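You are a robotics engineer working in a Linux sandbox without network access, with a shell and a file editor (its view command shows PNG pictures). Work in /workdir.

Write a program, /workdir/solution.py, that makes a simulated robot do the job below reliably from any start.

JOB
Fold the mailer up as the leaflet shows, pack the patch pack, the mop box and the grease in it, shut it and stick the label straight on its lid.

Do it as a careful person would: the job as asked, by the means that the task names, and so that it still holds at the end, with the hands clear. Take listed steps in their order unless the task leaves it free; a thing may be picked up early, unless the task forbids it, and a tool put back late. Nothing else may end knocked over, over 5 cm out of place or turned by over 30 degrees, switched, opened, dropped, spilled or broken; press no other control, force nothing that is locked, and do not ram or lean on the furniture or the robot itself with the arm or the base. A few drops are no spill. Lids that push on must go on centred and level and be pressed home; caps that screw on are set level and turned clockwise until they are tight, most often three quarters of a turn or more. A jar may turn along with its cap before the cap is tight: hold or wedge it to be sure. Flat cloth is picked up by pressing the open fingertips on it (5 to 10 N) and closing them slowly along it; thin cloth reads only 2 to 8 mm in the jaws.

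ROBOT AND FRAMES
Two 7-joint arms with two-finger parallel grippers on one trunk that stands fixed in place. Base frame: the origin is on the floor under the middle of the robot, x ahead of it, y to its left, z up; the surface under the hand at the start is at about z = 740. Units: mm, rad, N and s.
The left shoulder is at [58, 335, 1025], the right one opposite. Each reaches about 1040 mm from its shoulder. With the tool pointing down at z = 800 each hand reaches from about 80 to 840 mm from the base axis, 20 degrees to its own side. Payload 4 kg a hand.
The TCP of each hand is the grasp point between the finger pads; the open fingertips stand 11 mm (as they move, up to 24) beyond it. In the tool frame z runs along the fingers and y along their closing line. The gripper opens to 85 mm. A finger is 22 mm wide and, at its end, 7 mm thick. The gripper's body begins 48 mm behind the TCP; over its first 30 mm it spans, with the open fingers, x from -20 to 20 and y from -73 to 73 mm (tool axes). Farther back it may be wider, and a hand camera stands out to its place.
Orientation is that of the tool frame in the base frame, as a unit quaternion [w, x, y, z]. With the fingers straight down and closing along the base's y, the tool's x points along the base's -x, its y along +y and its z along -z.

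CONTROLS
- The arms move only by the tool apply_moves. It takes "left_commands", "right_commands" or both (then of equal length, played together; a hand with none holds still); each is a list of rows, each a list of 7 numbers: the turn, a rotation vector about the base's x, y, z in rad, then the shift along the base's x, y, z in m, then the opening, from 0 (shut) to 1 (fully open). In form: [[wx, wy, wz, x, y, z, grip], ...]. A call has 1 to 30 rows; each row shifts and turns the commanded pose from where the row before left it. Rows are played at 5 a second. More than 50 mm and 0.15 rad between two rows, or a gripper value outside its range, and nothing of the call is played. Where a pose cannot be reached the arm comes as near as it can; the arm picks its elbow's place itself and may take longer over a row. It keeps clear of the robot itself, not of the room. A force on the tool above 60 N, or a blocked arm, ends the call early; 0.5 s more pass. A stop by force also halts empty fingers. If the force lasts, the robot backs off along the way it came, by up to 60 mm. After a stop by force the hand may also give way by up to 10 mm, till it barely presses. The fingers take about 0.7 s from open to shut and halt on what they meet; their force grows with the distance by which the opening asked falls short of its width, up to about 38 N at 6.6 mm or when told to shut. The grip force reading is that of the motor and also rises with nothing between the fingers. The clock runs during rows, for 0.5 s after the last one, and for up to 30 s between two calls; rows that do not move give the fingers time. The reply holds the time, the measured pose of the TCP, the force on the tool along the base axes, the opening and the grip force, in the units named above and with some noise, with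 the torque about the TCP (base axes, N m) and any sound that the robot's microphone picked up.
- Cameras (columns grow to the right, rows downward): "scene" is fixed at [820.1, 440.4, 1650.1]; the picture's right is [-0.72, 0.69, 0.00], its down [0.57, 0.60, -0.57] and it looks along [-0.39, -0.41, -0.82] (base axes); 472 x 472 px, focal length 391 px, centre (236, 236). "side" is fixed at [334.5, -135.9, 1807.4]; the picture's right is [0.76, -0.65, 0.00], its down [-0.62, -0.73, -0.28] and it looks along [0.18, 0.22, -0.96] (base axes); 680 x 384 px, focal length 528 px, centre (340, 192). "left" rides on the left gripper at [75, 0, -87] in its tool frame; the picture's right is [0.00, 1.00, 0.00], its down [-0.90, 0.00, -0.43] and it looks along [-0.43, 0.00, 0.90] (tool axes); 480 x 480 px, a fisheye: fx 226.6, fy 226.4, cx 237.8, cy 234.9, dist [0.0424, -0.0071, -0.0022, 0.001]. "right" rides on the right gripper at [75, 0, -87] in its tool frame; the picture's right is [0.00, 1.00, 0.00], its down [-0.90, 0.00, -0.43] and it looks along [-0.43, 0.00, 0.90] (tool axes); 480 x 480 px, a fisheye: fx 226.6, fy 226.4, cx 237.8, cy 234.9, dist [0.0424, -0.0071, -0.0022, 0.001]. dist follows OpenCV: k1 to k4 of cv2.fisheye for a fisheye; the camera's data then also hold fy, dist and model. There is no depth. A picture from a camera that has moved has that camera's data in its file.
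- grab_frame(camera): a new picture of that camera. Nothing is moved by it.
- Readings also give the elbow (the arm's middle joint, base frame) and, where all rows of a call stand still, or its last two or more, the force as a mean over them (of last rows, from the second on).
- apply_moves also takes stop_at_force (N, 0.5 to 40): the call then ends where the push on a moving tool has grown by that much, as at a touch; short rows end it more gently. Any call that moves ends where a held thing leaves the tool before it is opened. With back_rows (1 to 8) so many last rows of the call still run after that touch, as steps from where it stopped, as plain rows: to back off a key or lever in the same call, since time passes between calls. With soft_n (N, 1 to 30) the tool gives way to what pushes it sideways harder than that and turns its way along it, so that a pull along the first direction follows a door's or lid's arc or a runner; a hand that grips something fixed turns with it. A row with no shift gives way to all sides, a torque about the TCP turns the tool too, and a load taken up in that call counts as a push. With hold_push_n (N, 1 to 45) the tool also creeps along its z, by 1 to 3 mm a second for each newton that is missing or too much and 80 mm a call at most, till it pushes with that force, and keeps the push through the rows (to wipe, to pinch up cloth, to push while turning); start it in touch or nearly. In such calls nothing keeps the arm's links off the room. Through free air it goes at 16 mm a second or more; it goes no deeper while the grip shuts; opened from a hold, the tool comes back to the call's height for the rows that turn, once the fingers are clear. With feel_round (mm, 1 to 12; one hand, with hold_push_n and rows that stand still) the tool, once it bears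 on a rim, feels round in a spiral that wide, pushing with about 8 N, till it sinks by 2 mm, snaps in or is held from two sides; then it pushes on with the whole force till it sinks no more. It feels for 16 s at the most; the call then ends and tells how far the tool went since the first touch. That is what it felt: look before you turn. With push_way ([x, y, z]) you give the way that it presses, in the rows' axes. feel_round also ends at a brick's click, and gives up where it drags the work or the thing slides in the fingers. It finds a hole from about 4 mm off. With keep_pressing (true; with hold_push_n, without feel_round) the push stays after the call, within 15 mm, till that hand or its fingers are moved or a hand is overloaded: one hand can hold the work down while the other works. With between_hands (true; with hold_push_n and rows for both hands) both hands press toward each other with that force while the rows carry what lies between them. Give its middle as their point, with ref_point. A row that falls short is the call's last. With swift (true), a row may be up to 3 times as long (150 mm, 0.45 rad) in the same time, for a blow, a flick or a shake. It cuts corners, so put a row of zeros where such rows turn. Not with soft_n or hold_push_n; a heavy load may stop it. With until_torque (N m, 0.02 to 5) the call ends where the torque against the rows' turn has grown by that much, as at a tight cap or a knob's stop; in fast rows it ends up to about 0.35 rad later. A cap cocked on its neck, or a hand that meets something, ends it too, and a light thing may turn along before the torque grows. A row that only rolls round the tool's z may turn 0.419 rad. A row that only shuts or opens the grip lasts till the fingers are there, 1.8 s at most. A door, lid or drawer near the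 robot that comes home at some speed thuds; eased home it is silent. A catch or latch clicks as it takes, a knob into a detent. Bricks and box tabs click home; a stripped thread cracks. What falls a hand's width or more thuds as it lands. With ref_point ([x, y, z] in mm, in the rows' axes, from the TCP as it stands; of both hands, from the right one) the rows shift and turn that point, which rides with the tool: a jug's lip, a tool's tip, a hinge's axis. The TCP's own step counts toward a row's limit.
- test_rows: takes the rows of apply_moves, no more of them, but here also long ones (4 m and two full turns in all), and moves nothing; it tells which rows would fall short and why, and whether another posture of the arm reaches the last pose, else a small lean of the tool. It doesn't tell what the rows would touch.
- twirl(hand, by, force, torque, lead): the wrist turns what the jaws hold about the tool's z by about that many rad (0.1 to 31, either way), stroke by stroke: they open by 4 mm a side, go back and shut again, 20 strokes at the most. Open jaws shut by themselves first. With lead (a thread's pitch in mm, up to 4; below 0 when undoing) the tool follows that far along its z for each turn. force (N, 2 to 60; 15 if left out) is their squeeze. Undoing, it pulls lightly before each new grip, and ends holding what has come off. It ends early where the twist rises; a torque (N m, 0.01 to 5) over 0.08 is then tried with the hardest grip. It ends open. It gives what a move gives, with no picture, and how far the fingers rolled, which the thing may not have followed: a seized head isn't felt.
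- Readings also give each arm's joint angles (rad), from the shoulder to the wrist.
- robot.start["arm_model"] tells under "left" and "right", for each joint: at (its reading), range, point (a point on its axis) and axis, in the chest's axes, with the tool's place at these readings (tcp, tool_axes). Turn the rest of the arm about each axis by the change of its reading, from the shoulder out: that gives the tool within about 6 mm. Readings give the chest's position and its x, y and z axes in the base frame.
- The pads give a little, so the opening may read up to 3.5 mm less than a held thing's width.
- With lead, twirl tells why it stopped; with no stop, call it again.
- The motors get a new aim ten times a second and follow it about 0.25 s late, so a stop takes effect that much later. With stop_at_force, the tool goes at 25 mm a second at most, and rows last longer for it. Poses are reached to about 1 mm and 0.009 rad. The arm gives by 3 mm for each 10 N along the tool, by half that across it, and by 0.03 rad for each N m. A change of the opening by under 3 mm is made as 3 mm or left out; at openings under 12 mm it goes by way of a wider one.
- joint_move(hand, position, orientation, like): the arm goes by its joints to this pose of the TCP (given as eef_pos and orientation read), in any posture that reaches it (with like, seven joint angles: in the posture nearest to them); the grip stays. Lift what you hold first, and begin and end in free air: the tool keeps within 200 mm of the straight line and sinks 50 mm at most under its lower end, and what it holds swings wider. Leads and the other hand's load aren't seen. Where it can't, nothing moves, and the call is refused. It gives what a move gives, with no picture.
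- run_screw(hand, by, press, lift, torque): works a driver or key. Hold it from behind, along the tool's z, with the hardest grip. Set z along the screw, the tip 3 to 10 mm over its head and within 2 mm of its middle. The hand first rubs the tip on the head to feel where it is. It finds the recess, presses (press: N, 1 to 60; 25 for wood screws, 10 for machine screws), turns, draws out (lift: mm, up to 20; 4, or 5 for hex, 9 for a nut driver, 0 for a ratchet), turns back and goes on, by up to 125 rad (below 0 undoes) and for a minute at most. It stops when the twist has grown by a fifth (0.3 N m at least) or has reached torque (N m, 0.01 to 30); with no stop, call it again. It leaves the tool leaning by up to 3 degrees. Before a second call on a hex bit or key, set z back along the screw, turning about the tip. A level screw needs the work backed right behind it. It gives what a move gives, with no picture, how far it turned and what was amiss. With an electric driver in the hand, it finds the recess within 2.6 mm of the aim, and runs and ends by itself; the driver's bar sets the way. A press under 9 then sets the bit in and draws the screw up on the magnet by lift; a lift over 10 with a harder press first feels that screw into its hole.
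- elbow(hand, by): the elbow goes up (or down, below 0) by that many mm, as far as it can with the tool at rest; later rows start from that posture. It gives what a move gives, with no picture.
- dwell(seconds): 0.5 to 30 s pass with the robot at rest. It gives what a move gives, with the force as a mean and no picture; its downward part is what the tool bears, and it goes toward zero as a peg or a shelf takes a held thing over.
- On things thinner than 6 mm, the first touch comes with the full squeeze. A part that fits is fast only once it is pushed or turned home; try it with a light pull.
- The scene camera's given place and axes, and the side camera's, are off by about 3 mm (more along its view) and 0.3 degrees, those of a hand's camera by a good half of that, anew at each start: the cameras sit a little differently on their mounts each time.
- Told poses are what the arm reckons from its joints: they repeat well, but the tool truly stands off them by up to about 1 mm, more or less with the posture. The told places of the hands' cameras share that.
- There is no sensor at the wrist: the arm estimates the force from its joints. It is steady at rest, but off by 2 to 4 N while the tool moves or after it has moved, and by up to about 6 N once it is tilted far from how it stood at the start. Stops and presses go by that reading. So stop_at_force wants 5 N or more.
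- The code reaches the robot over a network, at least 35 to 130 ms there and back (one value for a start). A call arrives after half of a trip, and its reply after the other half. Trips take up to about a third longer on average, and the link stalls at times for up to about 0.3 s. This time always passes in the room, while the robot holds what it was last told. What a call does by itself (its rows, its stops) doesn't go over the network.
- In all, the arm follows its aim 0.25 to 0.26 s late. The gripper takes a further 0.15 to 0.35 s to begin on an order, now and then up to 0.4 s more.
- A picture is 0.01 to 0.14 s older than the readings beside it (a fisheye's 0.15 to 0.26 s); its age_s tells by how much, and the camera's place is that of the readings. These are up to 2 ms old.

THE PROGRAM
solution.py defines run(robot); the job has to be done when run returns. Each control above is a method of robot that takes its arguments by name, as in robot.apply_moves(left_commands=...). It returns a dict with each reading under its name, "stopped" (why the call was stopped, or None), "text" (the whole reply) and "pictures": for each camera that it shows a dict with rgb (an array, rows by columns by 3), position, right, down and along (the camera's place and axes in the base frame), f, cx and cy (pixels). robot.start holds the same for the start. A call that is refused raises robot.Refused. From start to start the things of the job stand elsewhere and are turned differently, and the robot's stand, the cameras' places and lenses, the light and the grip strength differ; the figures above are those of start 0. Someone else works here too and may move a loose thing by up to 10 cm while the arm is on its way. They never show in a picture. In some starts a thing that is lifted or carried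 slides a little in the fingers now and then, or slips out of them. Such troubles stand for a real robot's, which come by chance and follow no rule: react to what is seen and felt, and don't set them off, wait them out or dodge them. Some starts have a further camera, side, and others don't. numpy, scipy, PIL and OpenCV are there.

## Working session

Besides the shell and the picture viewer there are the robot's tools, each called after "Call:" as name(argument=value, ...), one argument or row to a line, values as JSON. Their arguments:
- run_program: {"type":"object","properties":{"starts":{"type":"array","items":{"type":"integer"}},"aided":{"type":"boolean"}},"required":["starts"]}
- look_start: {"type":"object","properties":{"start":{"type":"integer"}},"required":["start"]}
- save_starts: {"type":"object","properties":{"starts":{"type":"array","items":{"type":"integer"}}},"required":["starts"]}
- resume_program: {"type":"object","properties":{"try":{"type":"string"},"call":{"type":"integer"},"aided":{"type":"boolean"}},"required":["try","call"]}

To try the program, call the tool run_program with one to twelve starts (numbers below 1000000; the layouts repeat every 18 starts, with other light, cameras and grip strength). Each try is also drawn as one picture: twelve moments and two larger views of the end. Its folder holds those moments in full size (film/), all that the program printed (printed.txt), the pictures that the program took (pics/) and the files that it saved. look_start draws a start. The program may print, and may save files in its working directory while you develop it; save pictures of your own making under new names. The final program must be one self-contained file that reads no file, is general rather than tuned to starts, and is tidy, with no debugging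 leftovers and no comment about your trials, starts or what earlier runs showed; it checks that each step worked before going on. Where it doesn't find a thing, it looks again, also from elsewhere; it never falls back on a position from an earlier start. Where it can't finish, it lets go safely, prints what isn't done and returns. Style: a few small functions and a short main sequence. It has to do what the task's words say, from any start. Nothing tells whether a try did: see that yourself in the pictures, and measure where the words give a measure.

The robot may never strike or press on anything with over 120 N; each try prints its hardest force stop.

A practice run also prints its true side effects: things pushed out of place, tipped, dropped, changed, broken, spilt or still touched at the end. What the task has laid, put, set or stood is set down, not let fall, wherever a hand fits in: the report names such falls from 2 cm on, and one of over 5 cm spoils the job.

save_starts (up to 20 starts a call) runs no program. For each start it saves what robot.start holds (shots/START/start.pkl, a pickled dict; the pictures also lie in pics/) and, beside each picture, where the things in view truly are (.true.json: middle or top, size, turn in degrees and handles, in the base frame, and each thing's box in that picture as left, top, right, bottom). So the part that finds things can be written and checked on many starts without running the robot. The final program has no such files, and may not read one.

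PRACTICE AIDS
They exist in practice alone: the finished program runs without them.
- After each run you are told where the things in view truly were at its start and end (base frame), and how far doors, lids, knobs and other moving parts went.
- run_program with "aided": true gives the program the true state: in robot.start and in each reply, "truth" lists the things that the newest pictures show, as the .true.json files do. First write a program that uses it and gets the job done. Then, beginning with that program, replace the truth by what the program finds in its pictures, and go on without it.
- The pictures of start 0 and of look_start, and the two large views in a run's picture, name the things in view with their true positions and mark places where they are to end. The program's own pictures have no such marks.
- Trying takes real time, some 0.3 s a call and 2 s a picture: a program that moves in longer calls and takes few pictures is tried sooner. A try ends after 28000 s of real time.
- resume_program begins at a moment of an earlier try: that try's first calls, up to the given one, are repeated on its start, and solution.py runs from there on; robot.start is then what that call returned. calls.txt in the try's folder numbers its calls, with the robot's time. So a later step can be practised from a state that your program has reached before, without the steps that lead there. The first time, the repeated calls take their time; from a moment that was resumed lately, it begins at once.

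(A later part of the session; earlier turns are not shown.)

Call:
run_program(
  starts=[36,37,38,39,40,41],
  aided=true,
)

```text
start 36: the program ran to its end; ended at 553 s after 256 calls; force stops 0; side effects: none; picture: runs/051_start36/film.png
truly, at the start (base frame, mm): mailer middle [537.0, 48.0, 741.0], turned -53.0 degrees; patch pack middle [417.0, 320.0, 749.0], turned 112.0 degrees; mailer inside top [540.0, 51.0, 743.0], turned -53.0 degrees; mop box middle [633.0, 349.0, 748.0], turned 144.0 degrees; grease middle [414.0, -311.0, 750.0], turned -138.0 degrees; label middle [647.0, -322.0, 816.0], turned -62.0 degrees; mailer left back ear middle [531.0, 195.0, 741.0], turned to 0.0 degrees (shut 90.0, open 0.0); mailer left lid wing middle [607.0, 237.0, 741.0], turned to 0.0 degrees (shut 90.0, open 0.0); mailer right front ear middle [542.0, -98.0, 741.0], turned to -0.0 degrees (shut 90.0, open 0.0); mailer left wall top middle [440.0, 176.0, 741.0], turned to 0.0 degrees (shut 90.0, open 0.0); mailer left inner wall middle [421.0, 201.0, 741.0], turned to 0.0 degrees (shut 90.0, open 0.0); mailer left outer wall middle [460.0, 150.0, 741.0], turned to -0.0 degrees (shut 90.0, open 0.0); mailer right outer wall middle [614.0, -53.0, 741.0], turned to -0.0 degrees (shut 90.0, open 0.0); mailer right wall top middle [633.0, -79.0, 741.0], turned to 0.0 degrees (shut 90.0, open 0.0); mailer right inner wall middle [653.0, -105.0, 741.0], turned to 0.0 degrees (shut 90.0, open 0.0); mailer back wall middle [605.0, 100.0, 741.0], turned to -0.0 degrees (shut 90.0, open 0.0)
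truly, at the end (base frame, mm): mailer middle [554.0, 56.0, 741.0], turned -90.0 degrees; patch pack middle [421.0, 326.0, 749.0], turned -180.0 degrees; mailer inside top [558.0, 56.0, 743.0], turned -90.0 degrees; mop box middle [633.0, 349.0, 748.0], turned 144.0 degrees; grease middle [414.0, -311.0, 750.0], turned -138.0 degrees; label middle [647.0, -322.0, 816.0], turned -62.0 degrees; mailer left lid wing middle [611.0, 164.0, 855.0], turned to 10.0 degrees (shut 90.0, open 0.0); mailer tuck flap middle [618.0, 56.0, 935.0], turned to 0.1 degrees (shut 90.0, open 0.0); mailer left wall top middle [554.0, 151.0, 800.0], turned to 84.8 degrees (shut 90.0, open 0.0); mailer lid middle [615.0, 56.0, 854.0], turned to 0.1 degrees (shut 90.0, open 0.0); mailer right lid wing middle [615.0, -52.0, 855.0], turned to 0.2 degrees (shut 90.0, open 0.0); mailer left front ear middle [521.0, 151.0, 770.0], turned to 89.5 degrees (shut 90.0, open 0.0); mailer left outer wall middle [554.0, 155.0, 771.0], turned to 89.5 degrees (shut 90.0, open 0.0); mailer left inner wall middle [554.0, 148.0, 772.0], turned to 94.5 degrees (shut 90.0, open 0.0); mailer left back ear middle [587.0, 151.0, 770.0], turned to 89.5 degrees (shut 90.0, open 0.0); mailer right inner wall middle [554.0, -136.0, 742.0], turned to 0.3 degrees (shut 90.0, open 0.0)
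truly, parts that move: mailer left back ear turns from 90 (shut) to 0 (open) degrees: 0 at the start, -27.1 to 147.6 on the way, 89.5 at the end; mailer left lid wing turns from 90 (shut) to 0 (open) degrees: 0 at the start, 0 to 12.7 on the way, 10 at the end; mailer right front ear turns from 90 (shut) to 0 (open) degrees: -0 at the start, -2 to 149.4 on the way, 85.3 at the end; mailer left wall top turns from 90 (shut) to 0 (open) degrees: 0 at the start, 0 to 84.8 on the way, 84.8 at the end; mailer left inner wall turns from 90 (shut) to 0 (open) degrees: 0 at the start, 0 to 110.2 on the way, 94.5 at the end; mailer left outer wall turns from 90 (shut) to 0 (open) degrees: -0 at the start, -0.1 to 90.5 on the way, 89.5 at the end; mailer right outer wall turns from 90 (shut) to 0 (open) degrees: -0 at the start, -0 to 9.4 on the way, 0.4 at the end; mailer right wall top turns from 90 (shut) to 0 (open) degrees: 0 at the start, -0.5 to 0 on the way, -0 at the end
FAILED 5 roll the left wall the mailer is not to be seen

start 37: the program ran to its end; ended at 375 s after 171 calls; force stops 0; side effects: none; picture: runs/051_start37/film.png
truly, at the start (base frame, mm): mailer middle [436.0, -46.0, 741.0], turned -106.0 degrees; patch pack middle [397.0, 239.0, 749.0], turned -6.0 degrees; mailer inside top [440.0, -47.0, 743.0], turned -106.0 degrees; mop box middle [505.0, 311.0, 748.0], turned -136.0 degrees; grease middle [664.0, -246.0, 750.0], turned -162.0 degrees; label middle [569.0, -370.0, 816.0], turned -105.0 degrees; mailer left inner wall middle [489.0, 139.0, 741.0], turned to 0.0 degrees (shut 90.0, open 0.0); mailer left wall top middle [480.0, 108.0, 741.0], turned to 0.0 degrees (shut 90.0, open 0.0); mailer left outer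 wall middle [471.0, 77.0, 741.0], turned to -0.0 degrees (shut 90.0, open 0.0); mailer left back ear middle [550.0, 46.0, 741.0], turned to 0.0 degrees (shut 90.0, open 0.0); mailer left front ear middle [388.0, 92.0, 741.0], turned to -0.0 degrees (shut 90.0, open 0.0); mailer right back ear middle [485.0, -184.0, 741.0], turned to 0.0 degrees (shut 90.0, open 0.0); mailer right lid wing middle [571.0, -196.0, 741.0], turned to 0.0 degrees (shut 90.0, open 0.0); mailer right wall top middle [393.0, -200.0, 741.0], turned to 0.0 degrees (shut 90.0, open 0.0); mailer left lid wing middle [630.0, 12.0, 741.0], turned to 0.0 degrees (shut 90.0, open 0.0); mailer right inner wall middle [384.0, -230.0, 741.0], turned to 0.0 degrees (shut 90.0, open 0.0)
truly, at the end (base frame, mm): mailer middle [545.0, 0.0, 741.0], turned -90.0 degrees; patch pack middle [622.0, 271.0, 749.0], turned 0.0 degrees; mailer inside top [549.0, 0.0, 743.0], turned -90.0 degrees; mop box middle [505.0, 311.0, 748.0], turned -136.0 degrees; grease middle [739.0, -276.0, 750.0], turned 180.0 degrees; label middle [569.0, -370.0, 816.0], turned -105.0 degrees; mailer left lid wing middle [632.0, 108.0, 851.0], turned to 10.3 degrees (shut 90.0, open 0.0); mailer right lid wing middle [635.0, -108.0, 850.0], turned to 0.2 degrees (shut 90.0, open 0.0); mailer left front ear middle [484.0, 120.0, 769.0], turned to -1.0 degrees (shut 90.0, open 0.0); mailer left inner wall middle [545.0, 192.0, 742.0], turned to 0.1 degrees (shut 90.0, open 0.0); mailer right inner wall middle [545.0, -192.0, 742.0], turned to 0.3 degrees (shut 90.0, open 0.0); mailer right front ear middle [509.0, -96.0, 773.0], turned to 87.5 degrees (shut 90.0, open 0.0); mailer left wall top middle [545.0, 160.0, 742.0], turned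 to 0.0 degrees (shut 90.0, open 0.0); mailer right wall top middle [545.0, -160.0, 742.0], turned to 0.3 degrees (shut 90.0, open 0.0); mailer right back ear middle [586.0, -96.0, 775.0], turned to 87.7 degrees (shut 90.0, open 0.0); mailer left outer wall middle [545.0, 128.0, 742.0], turned to 0.3 degrees (shut 90.0, open 0.0)
truly, parts that move: mailer left inner wall turns from 90 (shut) to 0 (open) degrees: 0 at the start, 0 to 0.1 on the way, 0.1 at the end; mailer left wall top turns from 90 (shut) to 0 (open) degrees: 0 at the start, 0 to 0 on the way, 0 at the end; mailer left outer wall turns from 90 (shut) to 0 (open) degrees: -0 at the start, -0 to 1.5 on the way, 0.3 at the end; mailer left back ear turns from 90 (shut) to 0 (open) degrees: 0 at the start, -27.8 to 0.2 on the way, -12.3 at the end; mailer left front ear turns from 90 (shut) to 0 (open) degrees: -0 at the start, -3.8 to 0.1 on the way, -1 at the end; mailer right back ear turns from 90 (shut) to 0 (open) degrees: 0 at the start, -27.8 to 150.4 on the way, 87.7 at the end; mailer right lid wing turns from 90 (shut) to 0 (open) degrees: 0 at the start, 0 to 0.3 on the way, 0.2 at the end; mailer right wall top turns from 90 (shut) to 0 (open) degrees: 0 at the start, -0.4 to 0.3 on the way, 0.3 at the end
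FAILED 3 fold the right ears in it was not seen to work

start 38: the program ran to its end; ended at 950 s after 442 calls; force stops 0; side effects: none; picture: runs/051_start38/film.png
truly, at the start (base frame, mm): mailer middle [513.0, 12.0, 741.0], turned -86.0 degrees; patch pack middle [447.0, 342.0, 749.0], turned -74.0 degrees; mailer inside top [517.0, 12.0, 743.0], turned -86.0 degrees; mop box middle [642.0, 299.0, 748.0], turned 56.0 degrees; grease middle [442.0, -358.0, 750.0], turned 132.0 degrees; label middle [603.0, -298.0, 816.0], turned -112.0 degrees; mailer right inner wall middle [525.0, -180.0, 741.0], turned to 0.0 degrees (shut 90.0, open 0.0); mailer right wall top middle [523.0, -148.0, 741.0], turned to 0.0 degrees (shut 90.0, open 0.0); mailer left inner wall middle [501.0, 203.0, 742.0], turned to -0.0 degrees (shut 90.0, open 0.0); mailer right outer wall middle [521.0, -116.0, 741.0], turned to -0.0 degrees (shut 90.0, open 0.0); mailer left wall top middle [503.0, 171.0, 742.0], turned to -0.0 degrees (shut 90.0, open 0.0); mailer right front ear middle [436.0, -113.0, 741.0], turned to -0.0 degrees (shut 90.0, open 0.0); mailer right back ear middle [604.0, -103.0, 741.0], turned to 0.0 degrees (shut 90.0, open 0.0); mailer left outer wall middle [505.0, 139.0, 741.0], turned to 0.0 degrees (shut 90.0, open 0.0); mailer left back ear middle [589.0, 136.0, 742.0], turned to 0.0 degrees (shut 90.0, open 0.0); label feeder middle [653.0, -318.0, 777.0], turned -112.0 degrees
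truly, at the end (base frame, mm): mailer middle [545.0, 58.0, 741.0], turned -90.0 degrees; patch pack middle [545.0, 108.0, 752.0], turned 176.0 degrees; mailer inside top [549.0, 58.0, 743.0], turned -90.0 degrees; mop box middle [541.0, 1.0, 751.0], turned -176.0 degrees; grease middle [544.0, 53.0, 753.0], turned -179.0 degrees; label middle [544.0, 34.0, 799.0], turned -91.0 degrees; mailer left wall top middle [545.0, 153.0, 799.0], turned to 92.8 degrees (shut 90.0, open 0.0); mailer left front ear middle [514.0, 153.0, 769.0], turned to 89.5 degrees (shut 90.0, open 0.0); mailer left lid wing middle [546.0, 144.0, 776.0], turned to 91.6 degrees (shut 90.0, open 0.0); mailer left outer wall middle [545.0, 157.0, 771.0], turned to 89.5 degrees (shut 90.0, open 0.0); mailer left inner wall middle [545.0, 149.0, 771.0], turned to 86.5 degrees (shut 90.0, open 0.0); mailer left back ear middle [577.0, 153.0, 769.0], turned to 89.5 degrees (shut 90.0, open 0.0); mailer lid middle [545.0, 58.0, 797.0], turned to 91.5 degrees (shut 90.0, open 0.0); label feeder middle [653.0, -318.0, 777.0], turned -112.0 degrees; mailer right wall top middle [544.0, -37.0, 799.0], turned to 92.1 degrees (shut 90.0, open 0.0); mailer front wall middle [488.0, 58.0, 770.0], turned to 89.4 degrees (shut 90.0, open 0.0)
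truly, parts that move: mailer right inner wall turns from 90 (shut) to 0 (open) degrees: 0 at the start, 0 to 107.6 on the way, 87.2 at the end; mailer right wall top turns from 90 (shut) to 0 (open) degrees: 0 at the start, -0.4 to 98.3 on the way, 92.1 at the end; mailer left inner wall turns from 90 (shut) to 0 (open) degrees: -0 at the start, -0 to 103.6 on the way, 86.5 at the end; mailer right outer wall turns from 90 (shut) to 0 (open) degrees: -0 at the start, -0 to 90.5 on the way, 89.5 at the end; mailer left wall top turns from 90 (shut) to 0 (open) degrees: -0 at the start, -0 to 94.1 on the way, 92.8 at the end; mailer right front ear turns from 90 (shut) to 0 (open) degrees: -0 at the start, -1.2 to 150.3 on the way, 89.5 at the end; mailer right back ear turns from 90 (shut) to 0 (open) degrees: 0 at the start, -26.3 to 147.2 on the way, 89.5 at the end; mailer left outer wall turns from 90 (shut) to 0 (open) degrees: 0 at the start, 0 to 90.4 on the way, 89.5 at the end
ALL DONE

start 39: the program ran to its end; ended at 284 s after 150 calls; force stops 0; side effects: none; picture: runs/051_start39/film.png
truly, at the start (base frame, mm): mailer middle [700.0, 22.0, 741.0], turned 108.0 degrees; patch pack middle [473.0, 372.0, 749.0], turned 90.0 degrees; mailer inside top [696.0, 20.0, 743.0], turned 108.0 degrees; mop box middle [494.0, 198.0, 748.0], turned 158.0 degrees; grease middle [508.0, -207.0, 750.0], turned 6.0 degrees; label middle [618.0, -292.0, 816.0], turned -97.0 degrees; mailer left lid wing middle [571.0, -134.0, 741.0], turned to 0.0 degrees (shut 90.0, open 0.0); mailer tuck flap middle [462.0, -55.0, 741.0], turned to -0.0 degrees (shut 90.0, open 0.0); mailer lid middle [539.0, -30.0, 741.0], turned to -0.0 degrees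 (shut 90.0, open 0.0); mailer left back ear middle [656.0, -118.0, 741.0], turned to 0.0 degrees (shut 90.0, open 0.0); label feeder middle [671.0, -298.0, 777.0], turned -97.0 degrees; mailer back wall middle [618.0, -5.0, 741.0], turned to -0.0 degrees (shut 90.0, open 0.0); mailer left outer wall middle [739.0, -100.0, 741.0], turned to -0.0 degrees (shut 90.0, open 0.0); mailer left wall top middle [749.0, -130.0, 741.0], turned to 0.0 degrees (shut 90.0, open 0.0); mailer right lid wing middle [505.0, 73.0, 741.0], turned to 0.0 degrees (shut 90.0, open 0.0); mailer left inner wall middle [759.0, -161.0, 741.0], turned to 0.0 degrees (shut 90.0, open 0.0)
truly, at the end (base frame, mm): mailer middle [475.0, 42.0, 742.0], turned -97.0 degrees; patch pack middle [473.0, 372.0, 749.0], turned 90.0 degrees; mailer inside top [479.0, 41.0, 743.0], turned -97.0 degrees; mop box middle [563.0, 332.0, 748.0], turned 180.0 degrees; grease middle [507.0, -240.0, 750.0], turned 0.0 degrees; label middle [618.0, -292.0, 816.0], turned -97.0 degrees; mailer left inner wall middle [497.0, 232.0, 742.0], turned to 0.0 degrees (shut 90.0, open 0.0); mailer left wall top middle [493.0, 200.0, 742.0], turned to 0.1 degrees (shut 90.0, open 0.0); mailer left outer wall middle [490.0, 168.0, 742.0], turned to -0.0 degrees (shut 90.0, open 0.0); mailer right inner wall middle [452.0, -149.0, 742.0], turned to 0.1 degrees (shut 90.0, open 0.0); mailer left back ear middle [572.0, 151.0, 742.0], turned to 0.1 degrees (shut 90.0, open 0.0); mailer left front ear middle [405.0, 170.0, 742.0], turned to 0.2 degrees (shut 90.0, open 0.0); label feeder middle [671.0, -298.0, 777.0], turned -97.0 degrees; mailer right wall top middle [456.0, -117.0, 742.0], turned to 0.1 degrees (shut 90.0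, open 0.0); mailer right back ear middle [544.0, -87.0, 742.0], turned to 0.0 degrees (shut 90.0, open 0.0); mailer right outer wall middle [460.0, -85.0, 742.0], turned to 0.0 degrees (shut 90.0, open 0.0)
truly, parts that move: mailer left lid wing turns from 90 (shut) to 0 (open) degrees: 0 at the start, 0 to 0.5 on the way, 0.5 at the end; mailer tuck flap turns from 90 (shut) to 0 (open) degrees: -0 at the start, -0 to -0 on the way, 0 at the end; mailer lid turns from 90 (shut) to 0 (open) degrees: -0 at the start, -0 to 0.1 on the way, 0 at the end; mailer left back ear turns from 90 (shut) to 0 (open) degrees: 0 at the start, 0 to 0.5 on the way, 0.1 at the end; mailer back wall turns from 90 (shut) to 0 (open) degrees: -0 at the start, -0.1 to -0 on the way, 0 at the end; mailer left outer wall turns from 90 (shut) to 0 (open) degrees: -0 at the start, -0.1 to 0.4 on the way, -0 at the end; mailer left wall top turns from 90 (shut) to 0 (open) degrees: 0 at the start, 0 to 0.5 on the way, 0.1 at the end; mailer right lid wing turns from 90 (shut) to 0 (open) degrees: 0 at the start, 0 to 0 on the way, 0 at the end
FAILED 0 lay the blank ready it was not seen to work

start 40: the program ran to its end; ended at 496 s after 224 calls; force stops 0; side effects: none; picture: runs/051_start40/film.png
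truly, at the start (base frame, mm): mailer middle [433.0, 39.0, 741.0], turned -113.0 degrees; patch pack middle [564.0, 335.0, 749.0], turned -40.0 degrees; mailer inside top [437.0, 38.0, 743.0], turned -113.0 degrees; mop box middle [450.0, 368.0, 748.0], turned 4.0 degrees; grease middle [465.0, -180.0, 750.0], turned -40.0 degrees; label middle [463.0, -292.0, 816.0], turned -123.0 degrees; mailer right lid wing middle [546.0, -127.0, 741.0], turned to 0.0 degrees (shut 90.0, open 0.0); label feeder middle [507.0, -321.0, 777.0], turned -123.0 degrees; mailer right back ear middle [463.0, -104.0, 741.0], turned to 0.0 degrees (shut 90.0, open 0.0); mailer left inner wall middle [509.0, 215.0, 741.0], turned to 0.0 degrees (shut 90.0, open 0.0); mailer left wall top middle [496.0, 186.0, 741.0], turned to 0.0 degrees (shut 90.0, open 0.0); mailer left outer wall middle [483.0, 157.0, 741.0], turned to -0.0 degrees (shut 90.0, open 0.0); mailer left front ear middle [403.0, 183.0, 741.0], turned to -0.0 degrees (shut 90.0, open 0.0); mailer left back ear middle [558.0, 116.0, 741.0], turned to 0.0 degrees (shut 90.0, open 0.0); mailer right wall top middle [370.0, -107.0, 741.0], turned to 0.0 degrees (shut 90.0, open 0.0); mailer lid middle [589.0, -28.0, 741.0], turned to -0.0 degrees (shut 90.0, open 0.0)
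truly, at the end (base frame, mm): mailer middle [555.0, 52.0, 741.0], turned -90.0 degrees; patch pack middle [564.0, 335.0, 749.0], turned -40.0 degrees; mailer inside top [559.0, 52.0, 743.0], turned -90.0 degrees; mop box middle [450.0, 368.0, 748.0], turned 4.0 degrees; grease middle [384.0, -225.0, 750.0], turned 0.0 degrees; label middle [463.0, -292.0, 816.0], turned -123.0 degrees; mailer left lid wing middle [610.0, 160.0, 855.0], turned to 9.8 degrees (shut 90.0, open 0.0); mailer left wall top middle [555.0, 147.0, 799.0], turned to 93.1 degrees (shut 90.0, open 0.0); mailer tuck flap middle [615.0, 52.0, 935.0], turned to 0.1 degrees (shut 90.0, open 0.0); label feeder middle [507.0, -321.0, 777.0], turned -123.0 degrees; mailer left front ear middle [522.0, 147.0, 770.0], turned to 89.5 degrees (shut 90.0, open 0.0); mailer left outer wall middle [555.0, 151.0, 771.0], turned to 89.5 degrees (shut 90.0, open 0.0); mailer left inner wall middle [555.0, 143.0, 771.0], turned to 86.2 degrees (shut 90.0, open 0.0); mailer right lid wing middle [614.0, -56.0, 855.0], turned to 0.2 degrees (shut 90.0, open 0.0); mailer lid middle [613.0, 52.0, 854.0], turned to 0.4 degrees (shut 90.0, open 0.0); mailer left back ear middle [587.0, 147.0, 770.0], turned to 89.5 degrees (shut 90.0, open 0.0)
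truly, parts that move: mailer right lid wing turns from 90 (shut) to 0 (open) degrees: 0 at the start, 0 to 0.3 on the way, 0.2 at the end; mailer right back ear turns from 90 (shut) to 0 (open) degrees: 0 at the start, -27.3 to 149.4 on the way, 85.7 at the end; mailer left inner wall turns from 90 (shut) to 0 (open) degrees: 0 at the start, 0 to 109.6 on the way, 86.2 at the end; mailer left wall top turns from 90 (shut) to 0 (open) degrees: 0 at the start, 0 to 94 on the way, 93.1 at the end; mailer left outer wall turns from 90 (shut) to 0 (open) degrees: -0 at the start, -0 to 90.4 on the way, 89.5 at the end; mailer left front ear turns from 90 (shut) to 0 (open) degrees: -0 at the start, -2.8 to 153.9 on the way, 89.5 at the end; mailer left back ear turns from 90 (shut) to 0 (open) degrees: 0 at the start, -27.3 to 150.6 on the way, 89.5 at the end; mailer right wall top turns from 90 (shut) to 0 (open) degrees: 0 at the start, -0.4 to 0 on the way, -0.1 at the end
FAILED 5 roll the left wall it was not seen to work

start 41: the program ran to its end; ended at 541 s after 247 calls; force stops 0; side effects: none; picture: runs/051_start41/film.png
truly, at the start (base frame, mm): mailer middle [472.0, 7.0, 741.0], turned -90.0 degrees; patch pack middle [482.0, 299.0, 749.0], turned -138.0 degrees; mailer inside top [476.0, 7.0, 743.0], turned -90.0 degrees; mop box middle [617.0, 242.0, 748.0], turned 76.0 degrees; grease middle [625.0, -383.0, 750.0], turned -116.0 degrees; label middle [710.0, -419.0, 816.0], turned -76.0 degrees; mailer right inner wall middle [470.0, -184.0, 741.0], turned to 0.0 degrees (shut 90.0, open 0.0); mailer right wall top middle [471.0, -152.0, 741.0], turned to 0.0 degrees (shut 90.0, open 0.0); mailer right outer wall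 middle [471.0, -120.0, 741.0], turned to -0.0 degrees (shut 90.0, open 0.0); mailer right back ear middle [555.0, -113.0, 741.0], turned to 0.0 degrees (shut 90.0, open 0.0); mailer right front ear middle [387.0, -112.0, 741.0], turned to -0.0 degrees (shut 90.0, open 0.0); mailer left outer wall middle [473.0, 135.0, 741.0], turned to -0.0 degrees (shut 90.0, open 0.0); mailer left wall top middle [473.0, 167.0, 741.0], turned to 0.0 degrees (shut 90.0, open 0.0); mailer left front ear middle [388.0, 128.0, 741.0], turned to -0.0 degrees (shut 90.0, open 0.0); mailer left inner wall middle [473.0, 199.0, 741.0], turned to 0.0 degrees (shut 90.0, open 0.0); mailer right lid wing middle [641.0, -102.0, 741.0], turned to 0.0 degrees (shut 90.0, open 0.0)
truly, at the end (base frame, mm): mailer middle [555.0, 2.0, 741.0], turned -90.0 degrees; patch pack middle [482.0, 299.0, 749.0], turned -138.0 degrees; mailer inside top [559.0, 2.0, 743.0], turned -90.0 degrees; mop box middle [612.0, 264.0, 748.0], turned 1.0 degrees; grease middle [625.0, -383.0, 750.0], turned -116.0 degrees; label middle [710.0, -419.0, 816.0], turned -76.0 degrees; mailer left lid wing middle [611.0, 109.0, 855.0], turned to 9.9 degrees (shut 90.0, open 0.0); mailer right lid wing middle [614.0, -107.0, 855.0], turned to 0.1 degrees (shut 90.0, open 0.0); mailer left wall top middle [556.0, 97.0, 799.0], turned to 93.4 degrees (shut 90.0, open 0.0); mailer right inner wall middle [555.0, -190.0, 742.0], turned to 0.3 degrees (shut 90.0, open 0.0); mailer left front ear middle [523.0, 97.0, 770.0], turned to 89.5 degrees (shut 90.0, open 0.0); mailer tuck flap middle [616.0, 2.0, 935.0], turned to 0.1 degrees (shut 90.0, open 0.0); mailer right front ear middle [522.0, -94.0, 770.0], turned to 88.3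 degrees (shut 90.0, open 0.0); mailer left outer wall middle [556.0, 100.0, 771.0], turned to 89.5 degrees (shut 90.0, open 0.0); mailer right wall top middle [555.0, -158.0, 742.0], turned to 0.2 degrees (shut 90.0, open 0.0); mailer left inner wall middle [556.0, 93.0, 771.0], turned to 85.9 degrees (shut 90.0, open 0.0)
truly, parts that move: mailer right inner wall turns from 90 (shut) to 0 (open) degrees: 0 at the start, 0 to 0.4 on the way, 0.3 at the end; mailer right wall top turns from 90 (shut) to 0 (open) degrees: 0 at the start, -0.4 to 0.3 on the way, 0.2 at the end; mailer right outer wall turns from 90 (shut) to 0 (open) degrees: -0 at the start, -0 to 8.5 on the way, 0.4 at the end; mailer right back ear turns from 90 (shut) to 0 (open) degrees: 0 at the start, -25.3 to 150.5 on the way, 86.2 at the end; mailer right front ear turns from 90 (shut) to 0 (open) degrees: -0 at the start, -1.5 to 152.3 on the way, 88.3 at the end; mailer left outer wall turns from 90 (shut) to 0 (open) degrees: -0 at the start, -0 to 90.5 on the way, 89.5 at the end; mailer left wall top turns from 90 (shut) to 0 (open) degrees: 0 at the start, 0 to 94.1 on the way, 93.4 at the end; mailer left front ear turns from 90 (shut) to 0 (open) degrees: -0 at the start, -1.5 to 154.7 on the way, 89.5 at the end
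FAILED 5 roll the left wall it was not seen to work
```

```bash
cd /workdir; python3 tmp/s.py 051
```

```text
051_start36 |0 o..... |1 <[84] stopped in row 2 (left hand): the held thing left the tool; the commanded pose is now the measu>. |2 <[106] stopped in row 3 (right hand): the held thing left the tool; the commanded pose is now the mea> <[115] stopped in row 2 (right hand): the held thing left the tool; the commanded pose is now the mea> [q0.93 M(0.4,-10.2,1.5) 0 t0] |3 [q0.92 M(1.4,-8.4,0.5) 0 t0] |4 [q0.92 M(1.0,-6.0,0.5) -1 t0] |5 T? [q0.93 M(0.9,-11.2,0.5) 0 t0] T? [q0.94 M(1.3,-12.4,0.5) 0 t0] T? cc [q0.85 M(1.0,-0.8,0.5) -1 t0] [q0.85 M(1.0,-0.8,0.5) -1 t0] [q0.85 M(1.6,-0.0,0.5) -0 t0] [q0.85 M(1.6,-0.0,0.5) -0 t0] !!FAILED the mailer is not to be seen
051_start37 |0 o. o... |1 <[91] stopped in row 2 (left hand): the held thing left the tool; the commanded pose is now the measu> [q0.99 M(0.3,5.7,22.0) 0 t21] |2 <[113] stopped in row 3 (right hand): the held thing left the tool; the commanded pose is now the mea> <[122] stopped in row 2 (right hand): the held thing left the tool; the commanded pose is now the mea> [q0.98 M(0.8,5.2,2.0) -0 t0] |3.. !!FAILED it was not seen to work
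051_start38 |0 o... |1 <[66] stopped in row 2 (left hand): the held thing left the tool; the commanded pose is now the measu>. |2 <[88] stopped in row 3 (right hand): the held thing left the tool; the commanded pose is now the meas> <[97] stopped in row 2 (right hand): the held thing left the tool; the commanded pose is now the meas> [q0.91 M(-0.7,-8.2,0.8) -0 t0] |3 [q0.95 M(-1.2,-6.4,0.8) 0 t0] |4. |5 <[160] stopped in row 8 (left hand): the held thing left the tool; the commanded pose is now the meas> T? cc. |6 T? cc [q0.92 M(-1.1,7.0,0.8) -1 t0] |7 o sd(-1,2,0) [q0.92 M(-1.0,6.1,0.8) -1 t0] p |8 o sd(1,-0,-1) [q0.93 M(-0.7,5.0,0.8) -1 t0] p |9 o sd(-1,-1,0). p |10. |11. |12. |13. felt8.9 |14 |15. q0.97 label (546,33) -91 true(-0.9,-2.2,0.2) 0 t2
051_start39 |0 o. o... o...... !!FAILED it was not seen to work
051_start40 |0 o.. |1 <[57] stopped in row 2 (left hand): the held thing left the tool; the commanded pose is now the measu>. |2 <[79] stopped in row 3 (right hand): the held thing left the tool; the commanded pose is now the meas> <[88] stopped in row 2 (right hand): the held thing left the tool; the commanded pose is now the meas>. |3. |4. |5 T? cc. T?. T?. !!FAILED it was not seen to work
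051_start41 |0 o.. |1 <[57] stopped in row 2 (left hand): the held thing left the tool; the commanded pose is now the measu> <[65] stopped in row 3 (left hand): the held thing left the tool; the commanded pose is now the measu>. |2 <[80] stopped in row 3 (right hand): the held thing left the tool; the commanded pose is now the meas> <[89] stopped in row 2 (right hand): the held thing left the tool; the commanded pose is now the meas>. |3.. |4. |5 <[173] stopped in row 8 (left hand): the held thing left the tool; the commanded pose is now the meas> T? cc. T?. T?. !!FAILED it was not seen to work
```

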